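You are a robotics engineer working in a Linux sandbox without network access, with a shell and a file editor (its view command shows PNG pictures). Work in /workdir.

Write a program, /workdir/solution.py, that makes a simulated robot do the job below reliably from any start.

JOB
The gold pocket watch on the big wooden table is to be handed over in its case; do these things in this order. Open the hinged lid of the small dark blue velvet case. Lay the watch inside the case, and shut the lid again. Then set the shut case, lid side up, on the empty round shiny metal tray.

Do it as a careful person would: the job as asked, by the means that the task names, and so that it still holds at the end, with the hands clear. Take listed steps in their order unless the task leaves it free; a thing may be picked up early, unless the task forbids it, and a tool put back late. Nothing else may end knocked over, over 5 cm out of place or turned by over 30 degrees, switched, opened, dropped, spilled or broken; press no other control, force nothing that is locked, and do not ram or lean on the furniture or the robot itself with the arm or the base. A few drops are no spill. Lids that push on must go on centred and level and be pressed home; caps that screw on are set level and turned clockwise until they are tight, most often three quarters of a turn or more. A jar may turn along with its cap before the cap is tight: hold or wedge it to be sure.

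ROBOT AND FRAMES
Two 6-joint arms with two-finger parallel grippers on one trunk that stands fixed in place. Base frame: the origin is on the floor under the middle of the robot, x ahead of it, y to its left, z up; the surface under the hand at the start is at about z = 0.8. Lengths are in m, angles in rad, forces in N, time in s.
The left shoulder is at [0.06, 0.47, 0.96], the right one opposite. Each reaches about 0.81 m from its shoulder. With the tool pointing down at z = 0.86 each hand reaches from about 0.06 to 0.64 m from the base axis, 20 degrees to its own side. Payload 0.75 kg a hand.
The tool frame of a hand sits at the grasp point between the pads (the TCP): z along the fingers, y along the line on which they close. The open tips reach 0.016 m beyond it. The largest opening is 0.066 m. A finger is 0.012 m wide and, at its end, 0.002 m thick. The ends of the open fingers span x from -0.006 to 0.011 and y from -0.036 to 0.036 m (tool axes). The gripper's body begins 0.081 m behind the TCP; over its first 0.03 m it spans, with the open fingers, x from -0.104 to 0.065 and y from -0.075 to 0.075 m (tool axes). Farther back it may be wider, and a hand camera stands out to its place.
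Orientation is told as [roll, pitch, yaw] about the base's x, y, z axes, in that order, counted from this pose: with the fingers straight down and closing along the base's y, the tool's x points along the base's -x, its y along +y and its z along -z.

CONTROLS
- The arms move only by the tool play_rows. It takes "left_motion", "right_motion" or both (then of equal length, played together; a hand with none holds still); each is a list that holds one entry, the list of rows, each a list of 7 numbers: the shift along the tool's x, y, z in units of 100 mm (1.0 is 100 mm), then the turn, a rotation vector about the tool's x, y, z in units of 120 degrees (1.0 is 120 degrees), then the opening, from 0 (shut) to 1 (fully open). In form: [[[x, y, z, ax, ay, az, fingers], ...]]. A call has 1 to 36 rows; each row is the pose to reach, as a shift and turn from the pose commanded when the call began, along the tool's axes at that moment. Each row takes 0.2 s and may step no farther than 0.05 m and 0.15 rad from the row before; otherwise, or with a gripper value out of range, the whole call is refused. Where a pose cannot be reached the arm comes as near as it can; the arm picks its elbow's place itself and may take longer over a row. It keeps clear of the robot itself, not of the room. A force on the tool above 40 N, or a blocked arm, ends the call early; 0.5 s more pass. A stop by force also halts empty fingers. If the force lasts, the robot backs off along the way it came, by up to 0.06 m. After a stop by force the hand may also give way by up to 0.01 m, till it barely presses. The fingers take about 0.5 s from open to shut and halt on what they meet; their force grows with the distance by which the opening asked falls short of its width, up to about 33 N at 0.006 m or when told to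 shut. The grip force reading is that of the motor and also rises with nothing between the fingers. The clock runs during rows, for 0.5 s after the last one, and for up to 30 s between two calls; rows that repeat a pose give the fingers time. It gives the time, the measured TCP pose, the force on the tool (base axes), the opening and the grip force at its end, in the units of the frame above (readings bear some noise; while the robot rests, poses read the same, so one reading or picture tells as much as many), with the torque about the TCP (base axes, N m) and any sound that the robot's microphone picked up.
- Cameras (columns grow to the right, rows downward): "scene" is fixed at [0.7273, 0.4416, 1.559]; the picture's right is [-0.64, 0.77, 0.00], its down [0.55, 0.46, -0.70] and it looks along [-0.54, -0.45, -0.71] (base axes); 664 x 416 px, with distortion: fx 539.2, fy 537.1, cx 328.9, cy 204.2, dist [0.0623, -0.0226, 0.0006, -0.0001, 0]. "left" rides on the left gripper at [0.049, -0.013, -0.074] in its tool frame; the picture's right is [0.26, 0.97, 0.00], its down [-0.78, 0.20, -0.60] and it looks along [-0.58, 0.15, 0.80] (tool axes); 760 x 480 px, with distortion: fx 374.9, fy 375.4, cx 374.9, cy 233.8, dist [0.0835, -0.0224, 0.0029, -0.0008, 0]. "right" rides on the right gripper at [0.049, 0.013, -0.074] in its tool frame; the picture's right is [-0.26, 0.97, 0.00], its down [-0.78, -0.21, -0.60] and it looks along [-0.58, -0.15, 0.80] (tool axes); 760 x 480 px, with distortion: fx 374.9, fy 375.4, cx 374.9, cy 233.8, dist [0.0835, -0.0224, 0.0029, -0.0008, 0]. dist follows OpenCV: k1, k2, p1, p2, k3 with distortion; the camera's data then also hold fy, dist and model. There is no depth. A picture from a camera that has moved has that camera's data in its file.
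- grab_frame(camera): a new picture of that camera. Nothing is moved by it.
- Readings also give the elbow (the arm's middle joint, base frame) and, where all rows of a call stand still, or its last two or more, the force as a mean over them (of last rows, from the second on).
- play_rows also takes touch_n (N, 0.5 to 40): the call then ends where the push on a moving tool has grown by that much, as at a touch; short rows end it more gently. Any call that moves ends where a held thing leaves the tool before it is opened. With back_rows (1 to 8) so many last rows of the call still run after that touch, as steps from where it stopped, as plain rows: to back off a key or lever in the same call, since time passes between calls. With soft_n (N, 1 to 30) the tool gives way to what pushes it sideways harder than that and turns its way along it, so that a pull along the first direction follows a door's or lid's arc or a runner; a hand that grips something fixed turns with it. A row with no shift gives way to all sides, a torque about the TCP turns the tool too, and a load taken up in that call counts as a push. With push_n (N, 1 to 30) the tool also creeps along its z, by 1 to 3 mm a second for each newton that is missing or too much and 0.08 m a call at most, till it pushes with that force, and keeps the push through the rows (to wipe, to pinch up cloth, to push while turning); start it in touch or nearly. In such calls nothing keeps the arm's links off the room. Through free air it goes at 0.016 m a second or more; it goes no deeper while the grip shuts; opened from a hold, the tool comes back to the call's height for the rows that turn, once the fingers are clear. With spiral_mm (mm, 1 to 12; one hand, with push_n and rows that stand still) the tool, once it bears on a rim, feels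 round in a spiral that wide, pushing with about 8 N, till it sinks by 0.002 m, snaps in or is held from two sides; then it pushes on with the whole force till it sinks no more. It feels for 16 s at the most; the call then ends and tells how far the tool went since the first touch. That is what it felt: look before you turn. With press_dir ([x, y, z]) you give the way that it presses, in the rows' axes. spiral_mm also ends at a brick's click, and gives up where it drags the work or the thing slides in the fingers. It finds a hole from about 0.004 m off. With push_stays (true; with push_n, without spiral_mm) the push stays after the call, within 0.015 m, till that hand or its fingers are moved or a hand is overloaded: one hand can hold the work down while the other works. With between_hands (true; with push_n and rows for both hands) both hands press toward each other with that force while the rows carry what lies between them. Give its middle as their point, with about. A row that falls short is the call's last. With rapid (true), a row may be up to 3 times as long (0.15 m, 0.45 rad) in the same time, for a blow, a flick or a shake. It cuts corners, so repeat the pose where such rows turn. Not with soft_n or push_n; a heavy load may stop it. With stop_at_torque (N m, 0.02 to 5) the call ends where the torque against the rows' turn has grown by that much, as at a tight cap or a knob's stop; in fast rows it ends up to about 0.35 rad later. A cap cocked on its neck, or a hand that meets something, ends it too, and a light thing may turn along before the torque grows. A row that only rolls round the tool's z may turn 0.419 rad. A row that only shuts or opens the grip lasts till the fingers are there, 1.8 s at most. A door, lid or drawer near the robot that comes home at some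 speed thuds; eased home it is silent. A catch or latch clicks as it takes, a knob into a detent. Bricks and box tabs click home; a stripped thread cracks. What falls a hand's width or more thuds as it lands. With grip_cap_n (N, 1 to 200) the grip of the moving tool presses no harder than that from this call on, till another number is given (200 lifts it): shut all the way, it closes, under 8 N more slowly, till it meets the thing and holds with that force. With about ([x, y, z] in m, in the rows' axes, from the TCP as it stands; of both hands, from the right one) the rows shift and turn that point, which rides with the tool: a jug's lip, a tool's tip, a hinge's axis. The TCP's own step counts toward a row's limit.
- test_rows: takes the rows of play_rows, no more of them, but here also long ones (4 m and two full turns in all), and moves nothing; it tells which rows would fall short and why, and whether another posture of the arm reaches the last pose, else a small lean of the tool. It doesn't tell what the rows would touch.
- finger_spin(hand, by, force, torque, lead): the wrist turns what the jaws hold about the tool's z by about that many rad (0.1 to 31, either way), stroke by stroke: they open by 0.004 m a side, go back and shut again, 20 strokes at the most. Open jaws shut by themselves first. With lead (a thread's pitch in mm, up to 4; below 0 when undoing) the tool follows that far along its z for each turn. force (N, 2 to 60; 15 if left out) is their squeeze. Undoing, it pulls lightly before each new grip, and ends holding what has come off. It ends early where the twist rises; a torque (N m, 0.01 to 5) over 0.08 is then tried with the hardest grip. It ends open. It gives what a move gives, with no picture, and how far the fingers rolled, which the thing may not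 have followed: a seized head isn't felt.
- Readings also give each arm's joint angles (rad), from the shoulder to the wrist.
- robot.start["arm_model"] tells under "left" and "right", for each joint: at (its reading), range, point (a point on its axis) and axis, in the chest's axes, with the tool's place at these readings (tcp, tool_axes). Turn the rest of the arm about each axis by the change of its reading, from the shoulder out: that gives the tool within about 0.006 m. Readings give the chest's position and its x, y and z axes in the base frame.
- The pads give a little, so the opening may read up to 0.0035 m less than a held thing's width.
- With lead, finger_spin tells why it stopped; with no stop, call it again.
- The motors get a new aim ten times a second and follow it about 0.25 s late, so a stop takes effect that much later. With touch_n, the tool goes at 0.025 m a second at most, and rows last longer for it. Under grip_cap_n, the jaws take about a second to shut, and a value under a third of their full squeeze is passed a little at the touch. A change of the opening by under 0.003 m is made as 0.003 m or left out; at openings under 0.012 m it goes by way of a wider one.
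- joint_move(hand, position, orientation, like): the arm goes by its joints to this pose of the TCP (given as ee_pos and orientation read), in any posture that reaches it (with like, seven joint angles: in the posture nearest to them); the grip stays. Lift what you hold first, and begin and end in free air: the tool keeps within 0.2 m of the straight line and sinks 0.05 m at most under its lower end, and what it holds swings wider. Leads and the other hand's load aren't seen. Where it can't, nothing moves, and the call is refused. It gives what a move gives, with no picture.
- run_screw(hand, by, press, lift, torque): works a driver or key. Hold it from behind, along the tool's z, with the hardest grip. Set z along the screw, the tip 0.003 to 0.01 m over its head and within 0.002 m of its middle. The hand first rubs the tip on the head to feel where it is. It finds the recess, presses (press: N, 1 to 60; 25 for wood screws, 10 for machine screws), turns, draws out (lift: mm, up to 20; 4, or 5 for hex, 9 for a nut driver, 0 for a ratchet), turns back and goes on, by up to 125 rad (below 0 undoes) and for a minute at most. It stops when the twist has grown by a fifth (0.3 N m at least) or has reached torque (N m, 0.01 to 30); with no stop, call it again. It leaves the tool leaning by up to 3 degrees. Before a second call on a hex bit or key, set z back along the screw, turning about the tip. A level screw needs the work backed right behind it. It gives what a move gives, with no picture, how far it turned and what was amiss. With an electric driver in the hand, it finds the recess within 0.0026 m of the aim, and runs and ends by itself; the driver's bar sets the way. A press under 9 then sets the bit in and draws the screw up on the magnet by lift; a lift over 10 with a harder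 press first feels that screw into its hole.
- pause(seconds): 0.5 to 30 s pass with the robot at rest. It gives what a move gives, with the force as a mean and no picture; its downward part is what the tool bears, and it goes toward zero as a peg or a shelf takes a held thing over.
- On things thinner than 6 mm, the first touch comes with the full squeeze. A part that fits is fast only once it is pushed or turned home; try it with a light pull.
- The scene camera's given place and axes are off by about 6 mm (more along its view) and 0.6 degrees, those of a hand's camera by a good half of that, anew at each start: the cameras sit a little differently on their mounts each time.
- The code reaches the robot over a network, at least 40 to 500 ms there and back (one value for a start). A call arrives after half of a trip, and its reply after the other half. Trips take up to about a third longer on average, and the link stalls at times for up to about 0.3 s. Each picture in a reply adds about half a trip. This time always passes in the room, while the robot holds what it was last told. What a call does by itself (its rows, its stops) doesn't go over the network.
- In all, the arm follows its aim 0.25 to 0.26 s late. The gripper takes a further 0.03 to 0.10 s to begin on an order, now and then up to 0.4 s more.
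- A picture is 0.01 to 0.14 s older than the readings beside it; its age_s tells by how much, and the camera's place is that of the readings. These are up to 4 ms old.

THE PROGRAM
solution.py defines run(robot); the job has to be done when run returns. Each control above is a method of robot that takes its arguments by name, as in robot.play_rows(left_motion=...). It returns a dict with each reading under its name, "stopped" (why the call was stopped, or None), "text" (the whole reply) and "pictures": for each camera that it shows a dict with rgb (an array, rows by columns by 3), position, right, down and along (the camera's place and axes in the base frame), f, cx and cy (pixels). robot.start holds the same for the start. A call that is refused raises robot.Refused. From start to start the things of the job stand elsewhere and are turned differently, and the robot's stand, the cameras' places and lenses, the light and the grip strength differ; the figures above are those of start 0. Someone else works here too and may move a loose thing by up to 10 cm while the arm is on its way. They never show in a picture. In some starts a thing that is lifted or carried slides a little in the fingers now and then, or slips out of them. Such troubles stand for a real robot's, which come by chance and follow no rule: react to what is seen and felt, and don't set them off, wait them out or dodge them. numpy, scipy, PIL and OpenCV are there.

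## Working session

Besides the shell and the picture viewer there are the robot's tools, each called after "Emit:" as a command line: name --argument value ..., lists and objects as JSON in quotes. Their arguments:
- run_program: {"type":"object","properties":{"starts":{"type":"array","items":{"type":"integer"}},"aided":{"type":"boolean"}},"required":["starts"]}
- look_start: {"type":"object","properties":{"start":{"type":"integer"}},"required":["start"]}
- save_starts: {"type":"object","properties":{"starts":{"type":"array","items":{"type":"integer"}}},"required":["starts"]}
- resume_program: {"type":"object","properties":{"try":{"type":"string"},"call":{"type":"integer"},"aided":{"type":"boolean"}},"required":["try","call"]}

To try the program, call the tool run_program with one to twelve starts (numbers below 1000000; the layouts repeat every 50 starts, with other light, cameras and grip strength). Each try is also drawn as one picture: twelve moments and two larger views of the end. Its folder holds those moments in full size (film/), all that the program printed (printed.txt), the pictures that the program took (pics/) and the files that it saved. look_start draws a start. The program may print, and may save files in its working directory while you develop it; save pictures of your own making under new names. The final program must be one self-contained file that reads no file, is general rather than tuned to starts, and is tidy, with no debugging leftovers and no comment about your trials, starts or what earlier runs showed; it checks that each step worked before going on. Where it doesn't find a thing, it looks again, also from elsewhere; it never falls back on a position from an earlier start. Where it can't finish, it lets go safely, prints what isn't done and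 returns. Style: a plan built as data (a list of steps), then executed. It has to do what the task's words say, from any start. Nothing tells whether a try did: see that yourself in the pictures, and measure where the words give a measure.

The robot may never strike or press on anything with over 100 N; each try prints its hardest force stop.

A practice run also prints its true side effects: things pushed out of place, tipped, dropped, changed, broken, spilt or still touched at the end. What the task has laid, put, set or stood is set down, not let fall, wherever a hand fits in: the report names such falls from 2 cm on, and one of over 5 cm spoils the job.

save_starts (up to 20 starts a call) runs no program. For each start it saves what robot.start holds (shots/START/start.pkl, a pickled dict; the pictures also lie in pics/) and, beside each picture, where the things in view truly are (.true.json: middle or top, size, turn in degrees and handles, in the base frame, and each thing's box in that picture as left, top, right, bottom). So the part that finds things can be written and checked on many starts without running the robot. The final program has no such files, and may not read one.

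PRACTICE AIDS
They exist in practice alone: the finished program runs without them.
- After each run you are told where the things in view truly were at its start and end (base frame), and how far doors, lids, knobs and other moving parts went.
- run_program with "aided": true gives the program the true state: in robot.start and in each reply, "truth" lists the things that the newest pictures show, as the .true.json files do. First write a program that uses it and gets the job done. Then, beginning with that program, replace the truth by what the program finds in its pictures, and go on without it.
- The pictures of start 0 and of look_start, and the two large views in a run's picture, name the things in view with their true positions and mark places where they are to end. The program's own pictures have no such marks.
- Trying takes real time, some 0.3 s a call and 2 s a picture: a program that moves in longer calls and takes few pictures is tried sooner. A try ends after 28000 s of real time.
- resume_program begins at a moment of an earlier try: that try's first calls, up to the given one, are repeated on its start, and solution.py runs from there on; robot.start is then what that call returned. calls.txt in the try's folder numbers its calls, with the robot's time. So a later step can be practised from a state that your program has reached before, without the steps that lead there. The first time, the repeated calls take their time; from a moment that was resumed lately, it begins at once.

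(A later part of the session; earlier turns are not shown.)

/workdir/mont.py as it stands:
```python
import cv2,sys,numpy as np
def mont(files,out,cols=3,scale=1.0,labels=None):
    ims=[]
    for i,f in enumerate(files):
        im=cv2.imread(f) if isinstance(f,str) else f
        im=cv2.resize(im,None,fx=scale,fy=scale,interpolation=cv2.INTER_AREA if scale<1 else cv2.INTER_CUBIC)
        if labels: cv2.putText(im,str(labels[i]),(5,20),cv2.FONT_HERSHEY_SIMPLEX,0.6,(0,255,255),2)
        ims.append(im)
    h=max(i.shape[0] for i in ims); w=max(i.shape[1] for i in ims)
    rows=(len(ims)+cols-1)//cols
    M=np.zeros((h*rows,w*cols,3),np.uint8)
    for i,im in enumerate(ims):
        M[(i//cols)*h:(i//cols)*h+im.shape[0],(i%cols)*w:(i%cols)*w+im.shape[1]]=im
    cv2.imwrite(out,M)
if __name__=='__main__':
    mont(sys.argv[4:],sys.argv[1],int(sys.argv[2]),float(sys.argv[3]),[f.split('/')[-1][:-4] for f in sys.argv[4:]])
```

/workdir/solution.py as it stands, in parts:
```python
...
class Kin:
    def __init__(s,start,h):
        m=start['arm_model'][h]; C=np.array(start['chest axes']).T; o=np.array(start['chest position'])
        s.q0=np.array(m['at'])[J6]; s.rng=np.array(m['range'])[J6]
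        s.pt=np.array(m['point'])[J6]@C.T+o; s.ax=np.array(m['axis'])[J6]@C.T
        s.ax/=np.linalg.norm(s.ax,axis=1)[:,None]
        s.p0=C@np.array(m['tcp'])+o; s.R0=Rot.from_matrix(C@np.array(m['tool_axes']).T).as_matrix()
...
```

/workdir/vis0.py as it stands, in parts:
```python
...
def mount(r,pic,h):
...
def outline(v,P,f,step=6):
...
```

```bash
cd /workdir; mkdir -p src
cat > src/a_base.py <<'E'
"""Put the pocket watch into its case, shut the case and set it on the tray."""
import cv2
import numpy as np
from scipy.spatial.transform import Rotation

TABLE = 0.8
UP = np.array([0.0, 0.0, 1.0])
POINTING_DOWN = np.diag([-1.0, 1.0, -1.0])
JOINTS = [0, 1, 3, 4, 5, 6]     # the readings list seven joints, of which the third is fixed
FULL_OPENING = 0.066
TIP = np.array([0.0025, 0.0, 0.0157])   # middle of the fingertips, in the tool frame

# The case's frame: origin under its middle, x from the hinge to the tab, y along the hinge.
CASE_HALF = np.array([0.030, 0.045])
BASE_HEIGHT = 0.022
LID_TOP = 0.0353
HINGE = np.array([-0.030, 0.0, BASE_HEIGHT])
TAB = np.array([0.034, 0.0, 0.024])
LID_OPEN = np.radians(100)


class Setback(Exception):
    """A step did not work out; it may be tried again."""


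# ---------------------------------------------------------------- geometry

def turn(vector):
    return cv2.Rodrigues(np.asarray(vector, float))[0]


def turn_of(matrix):
    return Rotation.from_matrix(matrix).as_rotvec()


def about_z(angle):
    return turn([0.0, 0.0, angle])


def about_y(angle):
    return turn([0.0, angle, 0.0])


def heading(angle):
    return np.array([np.cos(angle), np.sin(angle), 0.0])


def wrap(angle):
    return (angle + np.pi) % (2 * np.pi) - np.pi


def norm(vector, axis=None):
    return np.linalg.norm(vector, axis=axis)


class Pose:
    def __init__(self, place, axes):
        self.p = np.asarray(place, float)
        self.R = np.asarray(axes, float)

    def __matmul__(self, other):
        return Pose(self.p + self.R @ other.p, self.R @ other.R)

    def inverse(self):
        return Pose(-self.R.T @ self.p, self.R.T)

    def apply(self, points):
        return np.asarray(points, float) @ self.R.T + self.p

    def local(self, points):
        return (np.asarray(points, float) - self.p) @ self.R

    def shifted(self, by):
        return Pose(self.p + by, self.R)

    def raised(self, height):
        return self.shifted(height * UP)

    def nudged(self, twist):
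        return Pose(self.p + twist[:3], turn(twist[3:]) @ self.R)

    def twist_to(self, other):
        return np.r_[other.p - self.p, turn_of(other.R @ self.R.T)]


def tips_at(place, axes):
    """The tool pose that puts the middle of the fingertips at a place."""
    return Pose(np.asarray(place, float) - axes @ TIP, axes)


def line(start, end, spacing=0.02):
    twist = start.twist_to(end)
    count = int(max(norm(twist[:3]) / spacing, norm(twist[3:]) / 0.15)) + 1
    return [start.nudged(twist * k / count) for k in range(1, count + 1)]


# ---------------------------------------------------------------- what is believed

class Belief:
    """One Gaussian over the arms' errors, the scene camera's error and the things' poses."""

    ARM_SPREAD = [0.008] * 3 + [0.045] * 3 + [0.004, 0.004, 0.002] + [0.0015] * 3
    SLACK = np.array([0.0012] * 3 + [0.005] * 3)
    BLOCKS = {
        "left": ARM_SPREAD + list(SLACK),       # joint offsets, base shift, tool shift, slack
        "right": ARM_SPREAD + list(SLACK),
        "scene": [0.005] * 3 + [0.008] * 3,
        "case": [1.0] * 7,                      # place, two tilts, yaw, lid angle
        "watch": [1.0] * 6,
        "tray": [1.0] * 6,
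    }

    def __init__(self):
        ends = np.cumsum([len(block) for block in self.BLOCKS.values()])
        self.index = {name: np.arange(end - len(block), end)
                      for (name, block), end in zip(self.BLOCKS.items(), ends)}
        self.cov = np.diag(np.concatenate(list(self.BLOCKS.values())) ** 2)
        self.mean = np.zeros(len(self.cov))

    def __getitem__(self, name):
        return self.mean[self.index[name]]

    def copy(self):
        other = Belief()
        other.adopt(self)
        return other

    def adopt(self, other):
        self.mean, self.cov = other.mean.copy(), other.cov.copy()

    def pose(self, name):
        return thing_pose(self[name])

    def assume(self, name, values, spread):
        index = self.index[name]
        self.mean[index] = values
        self.cov[index, :] = self.cov[:, index] = 0
        self.cov[index, index] = np.square(spread)

    def loosen(self, name, spread):
        index = self.index[name]
        self.cov[index, index] += np.square(spread)

    def arm_moved(self, side, amount):
        """What the joint offsets don't explain is forgotten as the posture changes."""
        index = self.index[side][12:]
        kept = np.exp(-amount)
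        self.mean[index] *= kept
        self.cov[index, :] *= kept
        self.cov[:, index] *= kept
        self.cov[index, index] += (1 - kept ** 2) * self.SLACK ** 2


def thing_pose(values):
    return Pose(values[:3], turn([values[3], values[4], 0.0]) @ about_z(values[5]))


def pose_values(pose):
    up = pose.R[:, 2]
    lean = np.cross(UP, up)
    lean *= np.arctan2(norm(lean), up[2]) / max(norm(lean), 1e-9)
    level = turn(-lean) @ pose.R
    return np.r_[pose.p, lean[:2], np.arctan2(level[1, 0], level[0, 0])]


def lid_frame(angle):
    """Takes points of the shut lid to where they are at that angle, in the case's frame."""
    axes = about_y(-angle)
    return Pose(HINGE - axes @ HINGE, axes)


E
cat > src/b_arm.py <<'E'
# ---------------------------------------------------------------- the arms

class Arm:
    """Kinematics and motion of one arm, in the true frame as far as the belief knows it.

    Each joint stands still within a band of commands round its angle. The band is tracked,
    and commands are given at that edge of it toward which the joint is to move.
    """

    def __init__(self, robot, side, belief):
        self.robot, self.side, self.belief = robot, side, belief
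        start = robot.start
        model = start["arm_model"][side]
        chest = Pose(start["chest position"], np.array(start["chest axes"]).T)
        self.zero = np.array(model["at"])[JOINTS]
        self.limits = np.array(model["range"])[JOINTS]
        self.points = chest.apply(np.array(model["point"])[JOINTS])
        self.axes = np.array(model["axis"])[JOINTS] @ chest.R.T
        self.axes /= norm(self.axes, axis=1)[:, None]
        tool_axes = Rotation.from_matrix(np.array(model["tool_axes"]).T).as_matrix()
        self.tool_zero = chest @ Pose(model["tcp"], tool_axes)
        self.shoulder = self.points[1]
        self.band_shift = np.zeros(6)
        self.band_scale = np.ones(6)
        self.edge = np.zeros(6)
        self.opening = FULL_OPENING
        self.q = self.zero
        self.take_readings(start)
        self.command = self.q + self.lag(self.q, self.edge)
        picture = start["pictures"][side]
        self.given_mount = self.read_pose.inverse() @ camera_pose(picture)
        self.mount = None

    # -- kinematics

    def chain(self, q):
        """The tool's pose by the readings' model, its Jacobian, and the joints' places."""
        axes, points = np.empty((6, 3)), np.empty((6, 3))
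        rotation, shift = np.eye(3), np.zeros(3)
        for k in range(6):
            axes[k], points[k] = rotation @ self.axes[k], rotation @ self.points[k] + shift
            rotation = rotation @ turn(self.axes[k] * (q[k] - self.zero[k]))
            shift = points[k] - rotation @ self.points[k]
        tool = Pose(shift, rotation) @ self.tool_zero
        return tool, np.vstack([np.cross(axes, tool.p - points).T, axes.T]), points

    @staticmethod
    def error_map(tool, jacobian):
        """How the arm's block of the belief shifts and turns the tool."""
        blank = np.zeros((3, 3))
        return np.hstack([jacobian, np.r_[np.eye(3), blank], np.r_[tool.R, blank], np.eye(6)])

    def solve(self, goal, seed, true=True):
        """Joint angles near the seed that reach the goal, or None."""
        q = np.array(seed, float)
        for _ in range(30):
            tool, jacobian, _ = self.chain(q)
            if true:
                tool = tool.nudged(self.error_map(tool, jacobian) @ self.belief[self.side])
            miss = tool.twist_to(goal)
            if np.abs(miss).max() < 3e-5:
                return q
            step = np.linalg.solve(jacobian.T @ jacobian + 1e-5 * np.eye(6), jacobian.T @ miss)
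            q += step * min(1.0, 0.5 / np.abs(step).max())
        return None

    def margin(self, q):
        """How far a posture is from the joints' ends and from the stretched arm and wrist."""
        if q is None:
            return -1.0
        return min((q - self.limits[:, 0]).min() - 0.06, (self.limits[:, 1] - q).min() - 0.06,
                   q[2] - 0.36, q[4] - 0.2)

    def posture(self, goal):
        """The joint angles for a goal with the elbow up and the forearm unflipped, or None."""
        wrist = goal.p - 0.2 * goal.R[:, 2] - self.shoulder
        if norm(wrist) > 0.61:
            return None
        bearing = np.arctan2(wrist[1], wrist[0])
        seed = np.array([bearing * self.axes[0, 2], 0.45, 1.5, 0.0, 1.2, 0.0])
        tool, jacobian, _ = self.chain(seed)
        seed[5] = jacobian[3:, 5] @ turn_of(goal.R @ tool.R.T)
        q = self.solve(goal, seed)
        if q is None:
            return None
        q[5] = wrap(q[5])
        return q if self.margin(q) > 0 else None

    def track(self, poses, seed=None):
        """The joint angles along a run of poses, or None where one is out of reach."""
        q = self.q if seed is None else seed
        postures = []
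        for pose in poses:
            q = self.solve(pose, q)
            if self.margin(q) < -0.04:
                return None
            postures.append(q)
        return postures

    def pose_at(self, q):
        tool, jacobian, _ = self.chain(q)
        return tool.nudged(self.error_map(tool, jacobian) @ self.belief[self.side])

    @property
    def pose(self):
        return self.pose_at(self.q)

    # -- the joints' dead band

    def band(self, q):
        points = self.chain(q)[2]
        reach = norm((points[4] - self.shoulder)[:2])
        half = np.array([0.004, 0.043 * reach, 0.0095, 0.002, 0.005, 0.004]) * self.band_scale
        middle = np.array([0.0, -0.048 * reach, -0.0065, 0.0, 0.001, 0.0]) + self.band_shift
        return middle, half

    def lag(self, q, edge):
        middle, half = self.band(q)
        return middle + edge * half

    def learn_band(self, before, old_edge, direction):
        """After a move in free air, a joint that has moved rests at an edge of its band."""
        middle, half = self.band(self.q)
        lag = self.command - self.q
        moved = (self.q - before) * direction > 0.002
        surprise = np.where(moved, lag - middle - direction * half, 0.0)
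        reversed_nearby = moved & (old_edge * direction < -0.8) & (np.abs(self.q - before).max() < 0.3)
        widening = np.where(reversed_nearby, 0.3 * surprise * direction / half, 0.0)
        self.band_scale = np.clip(self.band_scale * (1 + widening), 0.5, 1.8)
        middle, half = self.band(self.q)
        self.band_shift += 0.8 * np.where(moved, lag - middle - direction * half, 0.0)

    # -- moving

    def take_readings(self, reply):
        side = self.side
        axes = Rotation.from_euler("xyz", reply[side + "_orientation"]).as_matrix() @ POINTING_DOWN
        self.read_pose = Pose(reply[side + "_ee_pos"], axes)
        self.width = reply[side + "_grip_width"]
        self.force = np.array(reply[side + "_contact_force"])
        rough = np.array(reply[side + "_joint angles"])[JOINTS]
        exact = self.solve(self.read_pose, rough, true=False)
        self.set_posture(rough if exact is None or np.abs(exact - rough).max() > 0.01 else exact)

    def set_posture(self, q):
        self.belief.arm_moved(self.side, norm(q - self.q) / 0.7)
        self.q = q

    def swing(self, goal):
        """A move by the joints, in free air; afterwards the commanded pose is known exactly."""
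        angles = Rotation.from_matrix(goal.R @ POINTING_DOWN).as_euler("xyz")
        like = np.insert(self.posture(goal), 2, 0.0)
        self.take_readings(self.robot.joint_move(hand=self.side, position=goal.p.tolist(),
                                                 orientation=angles.tolist(), like=like.tolist()))
        self.command = self.solve(goal, self.q, true=False)
        middle, half = self.band(self.q)
        self.edge = np.clip((self.command - self.q - middle) / half, -1, 1)

    def timed(self, postures, speed):
        """One posture a row along a path, easing in and out."""
        path = np.array([self.q] + list(postures))
        tools = [self.chain(q)[0] for q in path]
        twists = np.array([a.twist_to(b) for a, b in zip(tools, tools[1:])])
        rows = np.max([norm(twists[:, :3], axis=1) / (0.2 * speed),
                       norm(twists[:, 3:], axis=1) / min(0.125, 1.6 * speed),
                       np.abs(np.diff(path, axis=0)).max(axis=1) / 0.2], axis=0)
        along = np.r_[0.0, np.cumsum(rows + 1e-9)]
        count = int(along[-1]) + 3
        pace = np.minimum(np.minimum(np.arange(1, count + 1) / 2, np.arange(count, 0, -1) / 3), 1.0)
        marks = np.cumsum(pace) / pace.sum() * along[-1]
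        return np.array([np.interp(marks, along, joint) for joint in path.T]).T

    def commands_for(self, postures):
        """The commands that lead through the postures; the first only takes up the bands."""
        edge, last, commands = self.edge.copy(), self.q.copy(), []
        for q in postures:
            moving = np.abs(q - last) > 0.0007
            edge = np.where(moving, np.sign(q - last), edge)
            last = np.where(moving, q, last)
            if not commands:
                commands.append(self.q + self.lag(self.q, edge))
            commands.append(q + self.lag(q, edge))
        return commands, np.where(np.abs(edge) == 1, edge, 0.0)

    def play(self, commands, opening, **options):
        """Sends commands as rows, in as many calls as it takes. Tells why it stopped, if it did."""
        commands = list(commands)
        tools = [self.chain(q)[0] for q in commands]
        while commands:
            origin = last = self.chain(self.command)[0]
            rows = []
            while commands and len(rows) < 36:
                twist = last.twist_to(tools[0])
                excess = max(norm(twist[:3]) / 0.049, norm(twist[3:]) / 0.147)
                if excess > 1:
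                    commands.insert(0, self.command + (commands[0] - self.command) / 2)
                    tools.insert(0, self.chain(commands[0])[0])
                    continue
                step = origin.inverse() @ tools[0]
                if norm(turn_of(step.R)) > 2.9:
                    break
                rows.append([*(step.p / 0.1), *(turn_of(step.R) / np.radians(120)), opening / FULL_OPENING])
                self.command, last = commands.pop(0), tools.pop(0)
            rows = np.array(rows).tolist()
            reply = self.robot.play_rows(**{self.side + "_motion": [rows]}, **options)
            self.opening = opening
            self.take_readings(reply)
            if reply["stopped"]:
                self.command = self.q + self.lag(self.q, self.edge)
                return reply["stopped"]
        return None

    def run(self, postures, speed=0.2, opening=None, free=True, **options):
        before, old_edge = self.q, self.edge
        commands, direction = self.commands_for(self.timed(postures, speed))
        self.edge = direction
        stopped = self.play(commands + commands[-1:], self.opening if opening is None else opening, **options)
        if free and not stopped and np.abs(self.q - postures[-1]).max() < 0.04:
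            self.learn_band(before, old_edge, direction)
        middle, half = self.band(self.q)
        edge = (self.command - self.q - middle) / half
        self.edge = np.where(np.abs(edge) > 0.85, np.sign(edge), edge)
        return stopped

    def follow(self, poses, speed=0.2, **options):
        postures = self.track(poses)
        if postures is None:
            raise Setback(f"the {self.side} arm cannot reach along its path")
        stopped = self.run(postures, speed, **options)
        if stopped:
            raise Setback(f"the {self.side} arm was stopped: {stopped}")

    def slide(self, goal, speed=0.1, **options):
        """A straight move."""
        self.follow(line(self.pose, goal), speed, **options)

    def settle(self, goal, within=0.0008, speed=0.06):
        """A straight move that is corrected until the readings agree with the goal."""
        for _ in range(4):
            miss = self.pose.twist_to(goal)
            if norm(miss[:3]) < within and norm(miss[3:]) < 0.015:
                return
            self.slide(goal, speed)

    def grip(self, opening, force=200):
        """Sets the fingers while the arm holds still; tells the opening reached."""
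        self.play([self.command] * 3, opening, grip_cap_n=force)
        return self.width


E
cat > src/c_see.py <<'E'
# ---------------------------------------------------------------- pictures

def camera_pose(picture):
    axes = np.c_[picture["right"], picture["down"], picture["along"]]
    return Pose(picture["position"], Rotation.from_matrix(axes).as_matrix())


def finger_edges(width):
    """Points on the fingers' outline near the tips, with the edges' directions and outsides."""
    samples = []
    for side in (-1, 1):
        for back in np.linspace(0.002, 0.028, 14):
            samples.append([[0.0075 + 0.205 * back, side * (width / 2 + 0.0009 + 0.417 * back), TIP[2] - back],
                            [0.205, side * 0.417, -1], [1, side, 0]])
            samples.append([[-0.0025 - 0.339 * back, side * (width / 2 - 0.0004 + 0.088 * back), TIP[2] - back],
                            [-0.339, side * 0.088, -1], [-1, -0.3 * side, 0]])
        for x in np.linspace(-0.001, 0.006, 8):
            samples.append([[x, side * (width / 2 - 0.0004), TIP[2]], [1, 0, 0], [0, -side, 1]])
    return np.array(samples, float).transpose(1, 0, 2)


def finger_bodies(width):
    """Convex parts that cover the fingers, in the tool frame."""
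    bodies = []
    for side in (-1, 1):
        wedge = [[x, side * (width / 2 + y), TIP[2] - back]
                 for back in np.linspace(0, 0.065, 8)
                 for x in (0.0075 + 0.205 * back, -0.0025 - 0.339 * back)
                 for y in (-0.0004, 0.0009 + 0.417 * back)]
        root = [[x, side * (width / 2 + y), TIP[2] - back]
                for back, x in ((0.047, 0.0), (0.047, 0.018), (0.054, 0.026), (0.07, 0.026), (0.07, 0.0))
                for y in (0.003, 0.015, 0.027)]
        bodies += [np.array(wedge), np.array(root)]
    return bodies


class View:
    """A picture, and where its camera is for given values of its block of the belief."""

    def __init__(self, picture, arm=None):
        self.image = picture["rgb"].astype(np.float32)
        self.size = np.array(self.image.shape[1::-1])
        self.focal = np.array([picture["f"], picture["fy"]])
        self.centre = np.array([picture["cx"], picture["cy"]])
        self.distortion = np.array(picture["dist"], float)
        self.hidden = np.zeros(self.image.shape[:2], np.uint8)
        if arm is None:
            self.block, self.error_map = "scene", np.eye(6)
            self.carrier, self.mount = camera_pose(picture), Pose(np.zeros(3), np.eye(3))
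            return
        self.block = arm.side
        self.carrier = camera_pose(picture) @ arm.given_mount.inverse()
        self.error_map = arm.error_map(self.carrier, arm.chain(arm.q)[1])
        self.mount = arm.mount or arm.given_mount
        for body in finger_bodies(arm.width):
            self.hide(self.project(self.mount.local(body)))

    def hide(self, pixels, margin=4):
        hull = cv2.convexHull(np.clip(pixels, -3000, 3000).astype(np.int32))
        cv2.fillConvexPoly(self.hidden, hull, 1)
        cv2.polylines(self.hidden, [hull], True, 1, 2 * margin + 1)

    def camera(self, belief):
        return self.carrier.nudged(self.error_map @ belief[self.block]) @ self.mount

    def project(self, points):
        """Pixels of points given in the camera's frame."""
        flat = points[:, :2] / np.maximum(points[:, 2:], 0.005)
        x, y = np.clip(flat, -1.3, 1.3).T
        k1, k2, p1, p2, k3 = self.distortion
        r2 = np.minimum(x * x + y * y, 1.8)
        bent = flat * (1 + r2 * (k1 + r2 * (k2 + r2 * k3)))[:, None]
        bent += np.c_[2 * p1 * x * y + p2 * (r2 + 2 * x * x), p1 * (r2 + 2 * y * y) + 2 * p2 * x * y]
        return bent * self.focal + self.centre

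    def shows(self, pixels):
        inside = np.all((pixels > 3) & (pixels < self.size - 4), axis=1)
        column, row = np.clip(np.round(pixels), 0, self.size - 1).astype(int).T
        return inside & (self.hidden[row, column] == 0)

    def colours(self, pixels):
        pixels = pixels.astype(np.float32)
        grid = pixels if pixels.ndim == 3 else pixels[None]
        found = cv2.remap(self.image, grid, None, cv2.INTER_LINEAR, borderMode=cv2.BORDER_REPLICATE)
        return found if pixels.ndim == 3 else found[0]

    def profiles(self, pixels, normals, reach):
        """Colours across edges, every half pixel, smoothed along the edges."""
        offsets = np.arange(-reach, reach + 0.1, 0.5)
        across = pixels[:, None] + offsets[None, :, None] * normals[:, None]
        along = (normals[:, ::-1] * [-1, 1])[:, None]
        return offsets, np.mean([self.colours(across + k * along) for k in (-1.5, -0.5, 0.5, 1.5)], axis=0)


def blueness(colours):
    red, blue = colours[..., 0], colours[..., 2]
    return (blue - red) / (blue + red + 12)


def peak_offsets(offsets, slope, score):
    """The middle of the slope's peak nearest to the best score, for each profile."""
    near = np.abs(offsets - offsets[score.argmax(axis=1)][:, None]) <= 1.6
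    weight = slope * near
    return (weight * offsets).sum(axis=1) / (weight.sum(axis=1) + 1e-9)


def find_mount(view, arm):
    """Where the hand's camera truly sits, from the open fingers in its picture, or None."""
    points, directions, outsides = finger_edges(arm.width)
    stiffness = 1 / np.array([0.003] * 3 + [0.0035] * 3) ** 2
    twist = np.zeros(6)

    def pixels_of(places, change=0.0):
        return view.project(arm.given_mount.nudged(twist + change).local(places))

    for reach in (28, 20, 14, 9, 6, 4, 3, 3):
        pixels = pixels_of(points)
        normals = (pixels_of(points + 1e-4 * directions) - pixels)[:, ::-1] * [-1, 1]
        normals /= norm(normals, axis=1)[:, None]
        normals *= np.sign(((pixels_of(points + 1e-4 * outsides) - pixels) * normals).sum(axis=1))[:, None]
        offsets, colours = view.profiles(pixels, normals, reach)
        slope = np.maximum(colours[:, 2:, 0] - colours[:, :-2, 0], 0)
        miss = peak_offsets(offsets[1:-1], slope, slope)
        weight = (slope.max(axis=1) > 8) / (1 + (4 * miss / reach) ** 2)
        rates = np.array([((pixels_of(points, step) - pixels) * normals).sum(axis=1) / 1e-6
                          for step in 1e-6 * np.eye(6)]).T
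        twist = twist + np.linalg.solve(rates.T @ (rates * weight[:, None]) + np.diag(stiffness),
                                        rates.T @ (weight * miss) - stiffness * twist)
    good = (np.abs(miss) < 0.7) & (weight > 0)
    if good.mean() > 0.85 and good[np.abs(points[:, 2] - TIP[2]) < 1e-6].mean() > 0.75:
        return arm.given_mount.nudged(twist)
    return None


# ---------------------------------------------------------------- fitting outlines to pictures

def sphere_points(count):
    height = 1 - (2 * np.arange(count) + 1) / count
    angle = 2.39996 * np.arange(count)
    ring = np.sqrt(1 - height ** 2)
    return np.r_[np.c_[ring * np.cos(angle), ring * np.sin(angle), height], np.eye(3), -np.eye(3)]


def rounded_box(low, high, radius):
    ball = sphere_points(300)
    return np.where(ball > 0, np.array(high) - radius, np.array(low) + radius) + radius * ball


def hull_samples(points, pixels, spacing=4):
    """Points along the outline of a convex body, the outward normals there, and the outline."""
    order = cv2.convexHull(pixels.astype(np.float32), returnPoints=False).ravel()
    corners, places = pixels[np.r_[order, order[0]]], points[np.r_[order, order[0]]]
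    sides = np.diff(corners, axis=0)
    along = np.r_[0, np.cumsum(norm(sides, axis=1))]
    count = int(np.clip(along[-1] / spacing, 24, 200))
    marks = (np.arange(count) + 0.5) * along[-1] / count
    side = np.searchsorted(along, marks) - 1
    normals = sides[side, ::-1] * [1, -1] / norm(sides[side], axis=1)[:, None]
    normals *= np.sign(((corners[side] - corners.mean(axis=0)) * normals).sum(axis=1))[:, None]
    samples = np.array([np.interp(marks, along, coordinate) for coordinate in places.T]).T
    return samples, normals, corners.astype(np.float32)


def depth_inside(outline, pixels):
    return np.array([cv2.pointPolygonTest(outline, (float(u), float(v)), True) for u, v in pixels])


class CaseModel:
    """The outline of the blue base and lid against whatever is behind them."""

    name = "case"
    BASE = rounded_box([*-CASE_HALF, 0], [*CASE_HALF, BASE_HEIGHT], 0.0016)
    LID = rounded_box([*-CASE_HALF, BASE_HEIGHT], [*CASE_HALF, LID_TOP], 0.0054)
    TAB_BOX = rounded_box(TAB - [0.004, 0.009, 0.002], TAB + [0.004, 0.009, 0.002], 0.0005)

    @staticmethod
    def place(values, points):
        """Points come as x, y, z and a flag for those on the lid."""
        lifted = lid_frame(values[6]).apply(points[:, :3])
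        return thing_pose(values).apply(np.where(points[:, 3:] > 0, lifted, points[:, :3]))

    def samples(self, values, project):
        bodies = [np.c_[body, np.full(len(body), flag)]
                  for body, flag in ((self.BASE, 0), (self.LID, 1), (self.TAB_BOX, 1))]
        base, lid, tab = [hull_samples(body, project(self.place(values, body))) for body in bodies]
        points, normals = [], []
        for own, other in ((base, lid), (lid, base)):
            pixels = project(self.place(values, own[0]))
            free = (depth_inside(other[2], pixels) < 0) & (depth_inside(tab[2], pixels) < -2)
            points.append(own[0][free])
            normals.append(own[1][free])
        return np.concatenate(points), np.concatenate(normals)

    @staticmethod
    def edges(view, pixels, normals, points, reach):
        offsets, colours = view.profiles(pixels, normals, reach + 3)
        blue, red = blueness(colours), colours[..., 0]
        inner, outer = blue[:, :-12], blue[:, 12:]
        slope = np.maximum(red[:, 7:-5] - red[:, 5:-7], 0)
        score = slope * ((inner > 0.02) & (outer < np.minimum(inner - 0.1, 0.04)) & (red[:, 12:] > red[:, :-12] + 5))
        return peak_offsets(offsets[6:-6], slope, score), score.max(axis=1) > 1.5


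class Fit:
    """The belief as it would be after fitting a model to a view, and how well that fits."""

    def __init__(self, belief, view, model, reach=30):
        own, thing = belief.index[view.block], belief.index[model.name]
        self.belief = belief.copy()
        self.share = self.seen = self.strain = 0.0
        information = np.linalg.inv(belief.cov)
        reaches = [int(r) for r in reach * 0.7 ** np.arange(12) if r > 4] + [4, 3, 3]
        for reach in reaches:
            state = np.r_[view.error_map @ self.belief[view.block], self.belief[model.name]]

            def pixels_of(points, change=0.0):
                moved = state + change
                camera = view.carrier.nudged(moved[:6]) @ view.mount
                return view.project(camera.local(model.place(moved[6:], points)))

            camera = view.camera(self.belief)
            points, normals = model.samples(state[6:], lambda places: view.project(camera.local(places)))
            pixels = pixels_of(points)
            shown = view.shows(pixels)
            if shown.sum() < 12:
                return
            points, normals, pixels = points[shown], normals[shown], pixels[shown]
            miss, found = model.edges(view, pixels, normals, points, reach)
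            found &= view.shows(pixels + miss[:, None] * normals)
            rates = np.array([((pixels_of(points, step) - pixels) * normals).sum(axis=1) / 1e-6
                              for step in 1e-6 * np.eye(len(state))]).T
            design = np.zeros((len(points), len(belief.mean)))
            design[:, own], design[:, thing] = rates[:, :6] @ view.error_map, rates[:, 6:]
            weight = found / (1 + (4 * miss / reach) ** 2) * 6 / reach ** 2
            self.belief.cov = np.linalg.inv(information + design.T @ (design * weight[:, None]))
            self.belief.mean = self.belief.mean + self.belief.cov @ (
                design.T @ (weight * miss) - information @ (self.belief.mean - belief.mean))
        self.belief.cov = (self.belief.cov + self.belief.cov.T) / 2
        change = self.belief.mean - belief.mean
        self.pixels, self.good = pixels, found & (np.abs(miss) < 1.2)
        self.share, self.seen = self.good.mean(), shown.mean()
        self.strain = np.sqrt(change @ information @ change)


E
cat > src/z_dev.py <<'E'
# ---- DEV
import pickle as _pk, time as _tm
np.set_printoptions(precision=1,suppress=True,linewidth=200)
def TR(r,n):
    for t in r.get('truth') or []:
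        if t['name']==n: return t
class Spy:
    def __init__(s,robot): s.r=robot; s.start=robot.start; s.Refused=robot.Refused; s.log=[]; s.last=robot.start; s.n=0
    def __getattr__(s,name):
        def f(**k):
            r=getattr(s.r,name)(**k); s.n+=1
            if 't' in r: s.last=r
            s.truth=r
            s.log.append((name,k,{a:b for a,b in r.items() if a not in('text',)}))
            if r.get('stopped') or 'sound' in r['text'] or 'heard' in r['text']: print('  !',s.n,r.get('stopped'),[l for l in r['text'].split('\n') if 'sound' in l or 'heard' in l])
            return r
        return f
    def save(s): _pk.dump((s.start,s.log),open('log.pkl','wb'))
def tru(spy):
    c=TR(spy.truth,'velvet jewel case');l=TR(spy.truth,'jewel case lid');w=TR(spy.truth,'pocket watch')
    f=lambda t:t and (t['centre'],t['yaw'],t['tilt'])
    return f't={spy.last["t"]} #{spy.n} case {f(c)} lid {l and l["now"]} watch {f(w)}'
_k=[0]
def draw(view,fit,tag):
    im=cv2.cvtColor(view.image.astype('u1'),cv2.COLOR_RGB2BGR)
    if hasattr(fit,'pixels'):
        for p,g in zip(fit.pixels,fit.good): cv2.circle(im,tuple(np.int32(p*16)),14,(0,255,0) if g else (0,0,255),-1,cv2.LINE_AA,4)
    cs,_=cv2.findContours(view.hidden,cv2.RETR_LIST,cv2.CHAIN_APPROX_SIMPLE);cv2.drawContours(im,cs,-1,(255,128,0),1)
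    _k[0]+=1;cv2.imwrite(f'd{_k[0]:02d}_{tag}.jpg',im)
E
cat > src/x_exp1.py <<'E'
def run(robot0):
    robot=Spy(robot0)
    try: exp(robot)
    finally: robot.save()
def exp(robot):
    B=Belief(); s=robot.start; robot.truth=s
    arm=Arm(robot,'right',B); left=Arm(robot,'left',B)
    arm.mount=find_mount(View(s['pictures']['right'],arm),arm)
    c=TR(s,'velvet jewel case')
    B.assume('case',[*c['centre'][:2],TABLE,0,0,np.radians(c['yaw']-90),0],[.01,.01,1e-4,1e-4,1e-4,.05,1e-4])
    M=CaseModel()
    def look(tag,cam='right',reach=30):
        v=View(robot.grab_frame(camera=cam)['pictures'][cam],arm if cam=='right' else None); f=Fit(B,v,M,reach); draw(v,f,tag)
        print(tag,'share %.2f seen %.2f strain %.1f'%(f.share,f.seen,f.strain),f.belief['case'][:3]*1000,np.degrees(f.belief['case'][3:]),'dq',np.degrees(f.belief['right'][:6]),tru(robot))
        if f.share>.6: B.adopt(f.belief)
    left.swing(Pose([.3,.3,1.05],POINTING_DOWN))
    look('scene','scene',12)
    C=B.pose('case')
    def ax(tilt): return about_y(tilt)@np.diag([1.,-1,-1])
    g=C@tips_at([0.02,0,.10],ax(0))
    arm.swing(g.raised(.05)); arm.slide(g); print('miss',arm.pose.twist_to(g)*1000)
    look('top',reach=50)
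    t0=np.radians(45)
    g=B.pose('case')@tips_at([0.06,0,.055],ax(t0)); arm.slide(g); print('miss',arm.pose.twist_to(g)*1000); look('front')
    arm.grip(0.034)
    g=B.pose('case')@tips_at([0.047,0,.034],ax(t0)); arm.slide(g); print('miss',arm.pose.twist_to(g)*1000); look('near')
    G=tips_at([0.036,0,.0215],ax(t0))
    g=B.pose('case')@G; arm.slide(g,.04); print('miss',arm.pose.twist_to(g)*1000);arm.settle(g); print('miss',arm.pose.twist_to(g)*1000); look('at')
    print('grip',arm.grip(0,10),tru(robot)); look('gripped')
    C=B.pose('case'); G=C.inverse()@arm.pose; a0=0
    for a in (4,8,14,25,45,70,98):
        ps=[C@lid_frame(np.radians(x))@G for x in np.linspace(a0,a,4)[1:]];a0=a
        arm.follow(ps,.04,free=False); print(a,'miss',arm.pose.twist_to(ps[-1])*1000,'F',arm.force,'w',arm.width,tru(robot))
        if a in(14,45,98): robot.grab_frame(camera='right');robot.grab_frame(camera='scene')
    arm.grip(0.034); print(tru(robot))
    arm.slide(arm.pose.shifted(-.03*arm.pose.R[:,2]+.02*UP),opening=FULL_OPENING)
    for p,t in (([0.02,0,.13],0),([0.04,0,.09],0.0),([0.06,0,.08],0.6)):
        arm.slide(C@tips_at(p,ax(t))); robot.grab_frame(camera='right'); print(tru(robot))
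E
cat > build.sh <<'E'
#!/bin/bash
# usage: build.sh file...   (parts after the core)
cd /workdir/src; cat a_base.py b_arm.py c_see.py "$@" > ../solution.py; python3 -c "import ast;ast.parse(open('../solution.py').read())"
E
chmod +x build.sh; ./build.sh z_dev.py x_exp1.py
```

```text
(no output)
```

Emit:
run_program --starts '[0]' --aided true

```text
start 0: the program ran to its end; ended at 57 s after 38 calls; force stops 0; side effects: none; picture: runs/006_start0/film.png
truly, at the start (base frame, m): jewel case lid middle [0.387, -0.225, 0.829], turned to -0.0 degrees (shut 0.0, open 100.0); pocket watch middle [0.274, 0.072, 0.806], turned -106.0 degrees; jewel case inside top [0.387, -0.225, 0.806], turned 86.0 degrees; velvet jewel case middle [0.387, -0.225, 0.811], turned 86.0 degrees; tarnished salver middle [0.353, 0.26, 0.808], turned -49.0 degrees; walnut middle [0.594, 0.041, 0.82], turned -45.0 degrees; walnut middle [0.594, -0.001, 0.82], turned 50.0 degrees; napkin ring middle [0.32, -0.35, 0.813], turned 90.0 degrees; juice glass middle [0.6, 0.18, 0.843], turned 90.0 degrees; walnut middle [0.63, 0.062, 0.82], turned -78.0 degrees; walnut middle [0.63, -0.022, 0.82], turned 102.0 degrees; nut dish middle [0.63, 0.02, 0.81], turned 90.0 degrees; walnut middle [0.666, 0.041, 0.82], turned -130.0 degrees; leather coaster middle [0.575, -0.16, 0.803], turned 90.0 degrees; walnut middle [0.666, -0.001, 0.82], turned 135.0 degrees; leather coaster middle [0.575, -0.26, 0.803], turned 90.0 degrees
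truly, at the end (base frame, m): jewel case lid middle [0.342, -0.221, 0.852], turned to 95.4 degrees (shut 0.0, open 100.0); pocket watch middle [0.274, 0.072, 0.806], turned -106.0 degrees; jewel case inside top [0.381, -0.224, 0.806], turned 86.0 degrees; velvet jewel case middle [0.381, -0.224, 0.811], turned 86.0 degrees; tarnished salver middle [0.353, 0.26, 0.808], turned -49.0 degrees; leather coaster middle [0.575, -0.26, 0.803], turned 90.0 degrees; leather coaster middle [0.575, -0.16, 0.803], turned 90.0 degrees; napkin ring middle [0.32, -0.35, 0.813], turned 90.0 degrees; leather coaster middle [0.575, -0.36, 0.803], turned 90.0 degrees; walnut middle [0.594, -0.001, 0.82], turned 50.0 degrees; walnut middle [0.63, -0.022, 0.82], turned 102.0 degrees; walnut middle [0.594, 0.041, 0.82], turned -45.0 degrees; nut dish middle [0.63, 0.02, 0.81], turned 90.0 degrees; napkin middle [0.75, -0.3, 0.802], its own corners [[0.831, -0.382, 0.801], [0.832, -0.375, 0.802], [0.826, -0.377, 0.803], [0.824, -0.379, 0.804]], 26% lying open; walnut middle [0.666, -0.001, 0.82], turned 135.0 degrees; candle lighter middle [0.565, -0.57, 0.81], turned -90.0 degrees
truly, parts that move: jewel case lid turns from 0 (shut) to 100 (open) degrees: -0 at the start, -0 to 95.4 on the way, 95.4 at the end; lighter trigger slides from 0 (shut) to 5 (open) mm: -0 at the start, -0 to -0 on the way, -0 at the end
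) lid -0.0 watch ([0.274, 0.072, 0.806], -106.0, 0)
miss [-0.4 -1.8 -2.2 -2.4  4.9 -4.4]
near share 0.80 seen 0.75 strain 0.7 [ 381.6 -222.1  800. ] [-0.  -0.  -4.1 -0. ] dq [-0.1  0.2  0.   1.7  0.6 -3.2] t=14.9 #10 case ([0.387, -0.225, 0.811], 86.0, 0) lid -0.0 watch ([0.274, 0.072, 0.806], -106.0, 0)
miss [-0.  -0.3 -0.9 -3.1  7.5 -2.2]
miss [-0.2  0.2  0.1  1.6  3.8  4.8]
at share 0.77 seen 0.67 strain 0.5 [ 381.7 -222.   800. ] [-0.  -0.  -4.1  0. ] dq [-0.1  0.2  0.   1.7  0.5 -3.3] t=22.6 #15 case ([0.387, -0.225, 0.811], 86.0, 0) lid -0.0 watch ([0.274, 0.072, 0.806], -106.0, 0)
grip 0.0155 t=25.4 #16 case ([0.387, -0.225, 0.811], 86.0, 0) lid 0.0 watch ([0.274, 0.072, 0.806], -106.0, 0)
gripped share 0.92 seen 0.61 strain 1.3 [ 381.8 -222.1  800. ] [-0.  -0.  -4.1  0. ] dq [-0.1  0.2  0.   1.7  0.5 -3.3] t=25.4 #17 case ([0.387, -0.225, 0.811], 86.0, 0) lid 0.0 watch ([0.274, 0.072, 0.806], -106.0, 0)
4 miss [-0.1  0.6  0.3 -2.  -3.1  4.8] F [22.9 11.5 -4.9] w 0.0155 t=27.7 #18 case ([0.387, -0.225, 0.811], 86.0, 0) lid 3.8 watch ([0.274, 0.072, 0.806], -106.0, 0)
8 miss [ 0.2  0.3  0.2 -0.4 -1.7  0.9] F [22.  11.  -4.5] w 0.0155 t=29.6 #19 case ([0.387, -0.225, 0.811], 86.0, 0) lid 7.9 watch ([0.274, 0.072, 0.806], -106.0, 0)
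14 miss [-0.2 -0.2  0.9  0.2 -6.2  1.8] F [19.6  9.5 -4.7] w 0.0155 t=31.5 #20 case ([0.387, -0.225, 0.811], 86.0, 0) lid 13.5 watch ([0.274, 0.072, 0.806], -106.0, 0)
25 miss [ 0.1 -0.   1.1  0.2 -5.6  0.1] F [16.9  8.6 -4.3] w 0.0155 t=34.5 #23 case ([0.386, -0.225, 0.811], 86.0, 0) lid 24.4 watch ([0.274, 0.072, 0.806], -106.0, 0)
45 miss [  0.8  -0.1   1.6   1.  -10.    0.5] F [14.4  8.7 -3. ] w 0.0155 t=37.2 #24 case ([0.385, -0.225, 0.811], 86.0, 0) lid 44.1 watch ([0.274, 0.072, 0.806], -106.0, 0)
70 miss [ 0.1  0.6  2.2  4.8 -6.2  5.7] F [ 9.1 10.3 -2.8] w 0.0155 t=40.8 #27 case ([0.384, -0.225, 0.811], 86.0, 0) lid 68.3 watch ([0.274, 0.072, 0.806], -106.0, 0)
98 miss [-0.2  1.3  0.4 -0.9 -2.1 13.3] F [2.3 1.2 4.3] w 0.0155 t=43.9 #28 case ([0.381, -0.224, 0.812], 86.0, 0) lid 95.3 watch ([0.274, 0.072, 0.806], -106.0, 0)
t=46.1 #31 case ([0.381, -0.224, 0.811], 86.0, 0) lid 95.4 watch ([0.274, 0.072, 0.806], -106.0, 0)
t=51.5 #34 case ([0.381, -0.224, 0.811], 86.0, 0) lid 95.4 watch ([0.274, 0.072, 0.806], -106.0, 0)
t=54.0 #36 case ([0.381, -0.224, 0.811], 86.0, 0) lid 95.4 watch ([0.274, 0.072, 0.806], -106.0, 0)
t=56.8 #38 case ([0.381, -0.224, 0.811], 86.0, 0) lid 95.4 watch ([0.274, 0.072, 0.806], -106.0, 0)
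```

```bash
cd /workdir
R=runs/006_start0; head -9 $R/printed.txt | cut -c1-200; ls $R $R/pics | grep -v json | tr '\n' ' '; P=$R/pics; F=($(ls $P/*_right.png | tail -3)); python3 mont.py v/a.png 2 1.1 $R/d05_at.jpg $R/d06_gripped.jpg ${F[@]} $(ls $P/*_scene.png | tail -1)
```

```text
scene share 0.97 seen 1.00 strain 0.9 [ 383.4 -226.9  800. ] [-0.  -0.  -3.7  0. ] dq [0. 0. 0. 0. 0. 0.] t=1.8 #2 case ([0.387, -0.225, 0.811], 86.0, 0) lid -0.0 watch ([0.274, 0.072, 0.806], -106.0,
miss [ 0.6  0.9  1.8  4.7 -5.3  0.2]
top share 0.96 seen 1.00 strain 1.6 [ 381.7 -222.   800. ] [-0.  -0.  -4.3 -0. ] dq [-0.1 -0.   0.   1.4  0.5 -2.9] t=7.7 #5 case ([0.387, -0.225, 0.811], 86.0, 0) lid -0.0 watch ([0.274, 0.072, 0.806
miss [-0.9  1.3  0.4 -1.   7.8  2.2]
front share 0.84 seen 0.97 strain 1.7 [ 381.5 -222.   800. ] [-0.  -0.  -4.2 -0. ] dq [-0.1  0.2  0.   1.7  0.6 -3.2] t=11.0 #7 case ([0.387, -0.225, 0.811], 86.0, 0) lid -0.0 watch ([0.274, 0.072, 0.
miss [-0.4 -1.8 -2.2 -2.4  4.9 -4.4]
near share 0.80 seen 0.75 strain 0.7 [ 381.6 -222.1  800. ] [-0.  -0.  -4.1 -0. ] dq [-0.1  0.2  0.   1.7  0.6 -3.2] t=14.9 #10 case ([0.387, -0.225, 0.811], 86.0, 0) lid -0.0 watch ([0.274, 0.072, 0.
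miss [-0.  -0.3 -0.9 -3.1  7.5 -2.2]
miss [-0.2  0.2  0.1  1.6  3.8  4.8]
runs/006_start0: calls.txt d01_scene.jpg d02_top.jpg d03_front.jpg d04_near.jpg d05_at.jpg d06_gripped.jpg film film.png log.pkl pics printed.txt solution.py  runs/006_start0/pics: 000_left.png 000_right.png 000_scene.png 002_scene.png 006_right.png 008_right.png 012_right.png 018_right.png 021_right.png 026_right.png 027_scene.png 031_right.png 032_scene.png 036_right.png 037_scene.png 042_right.png 044_right.png 047_right.png 
```

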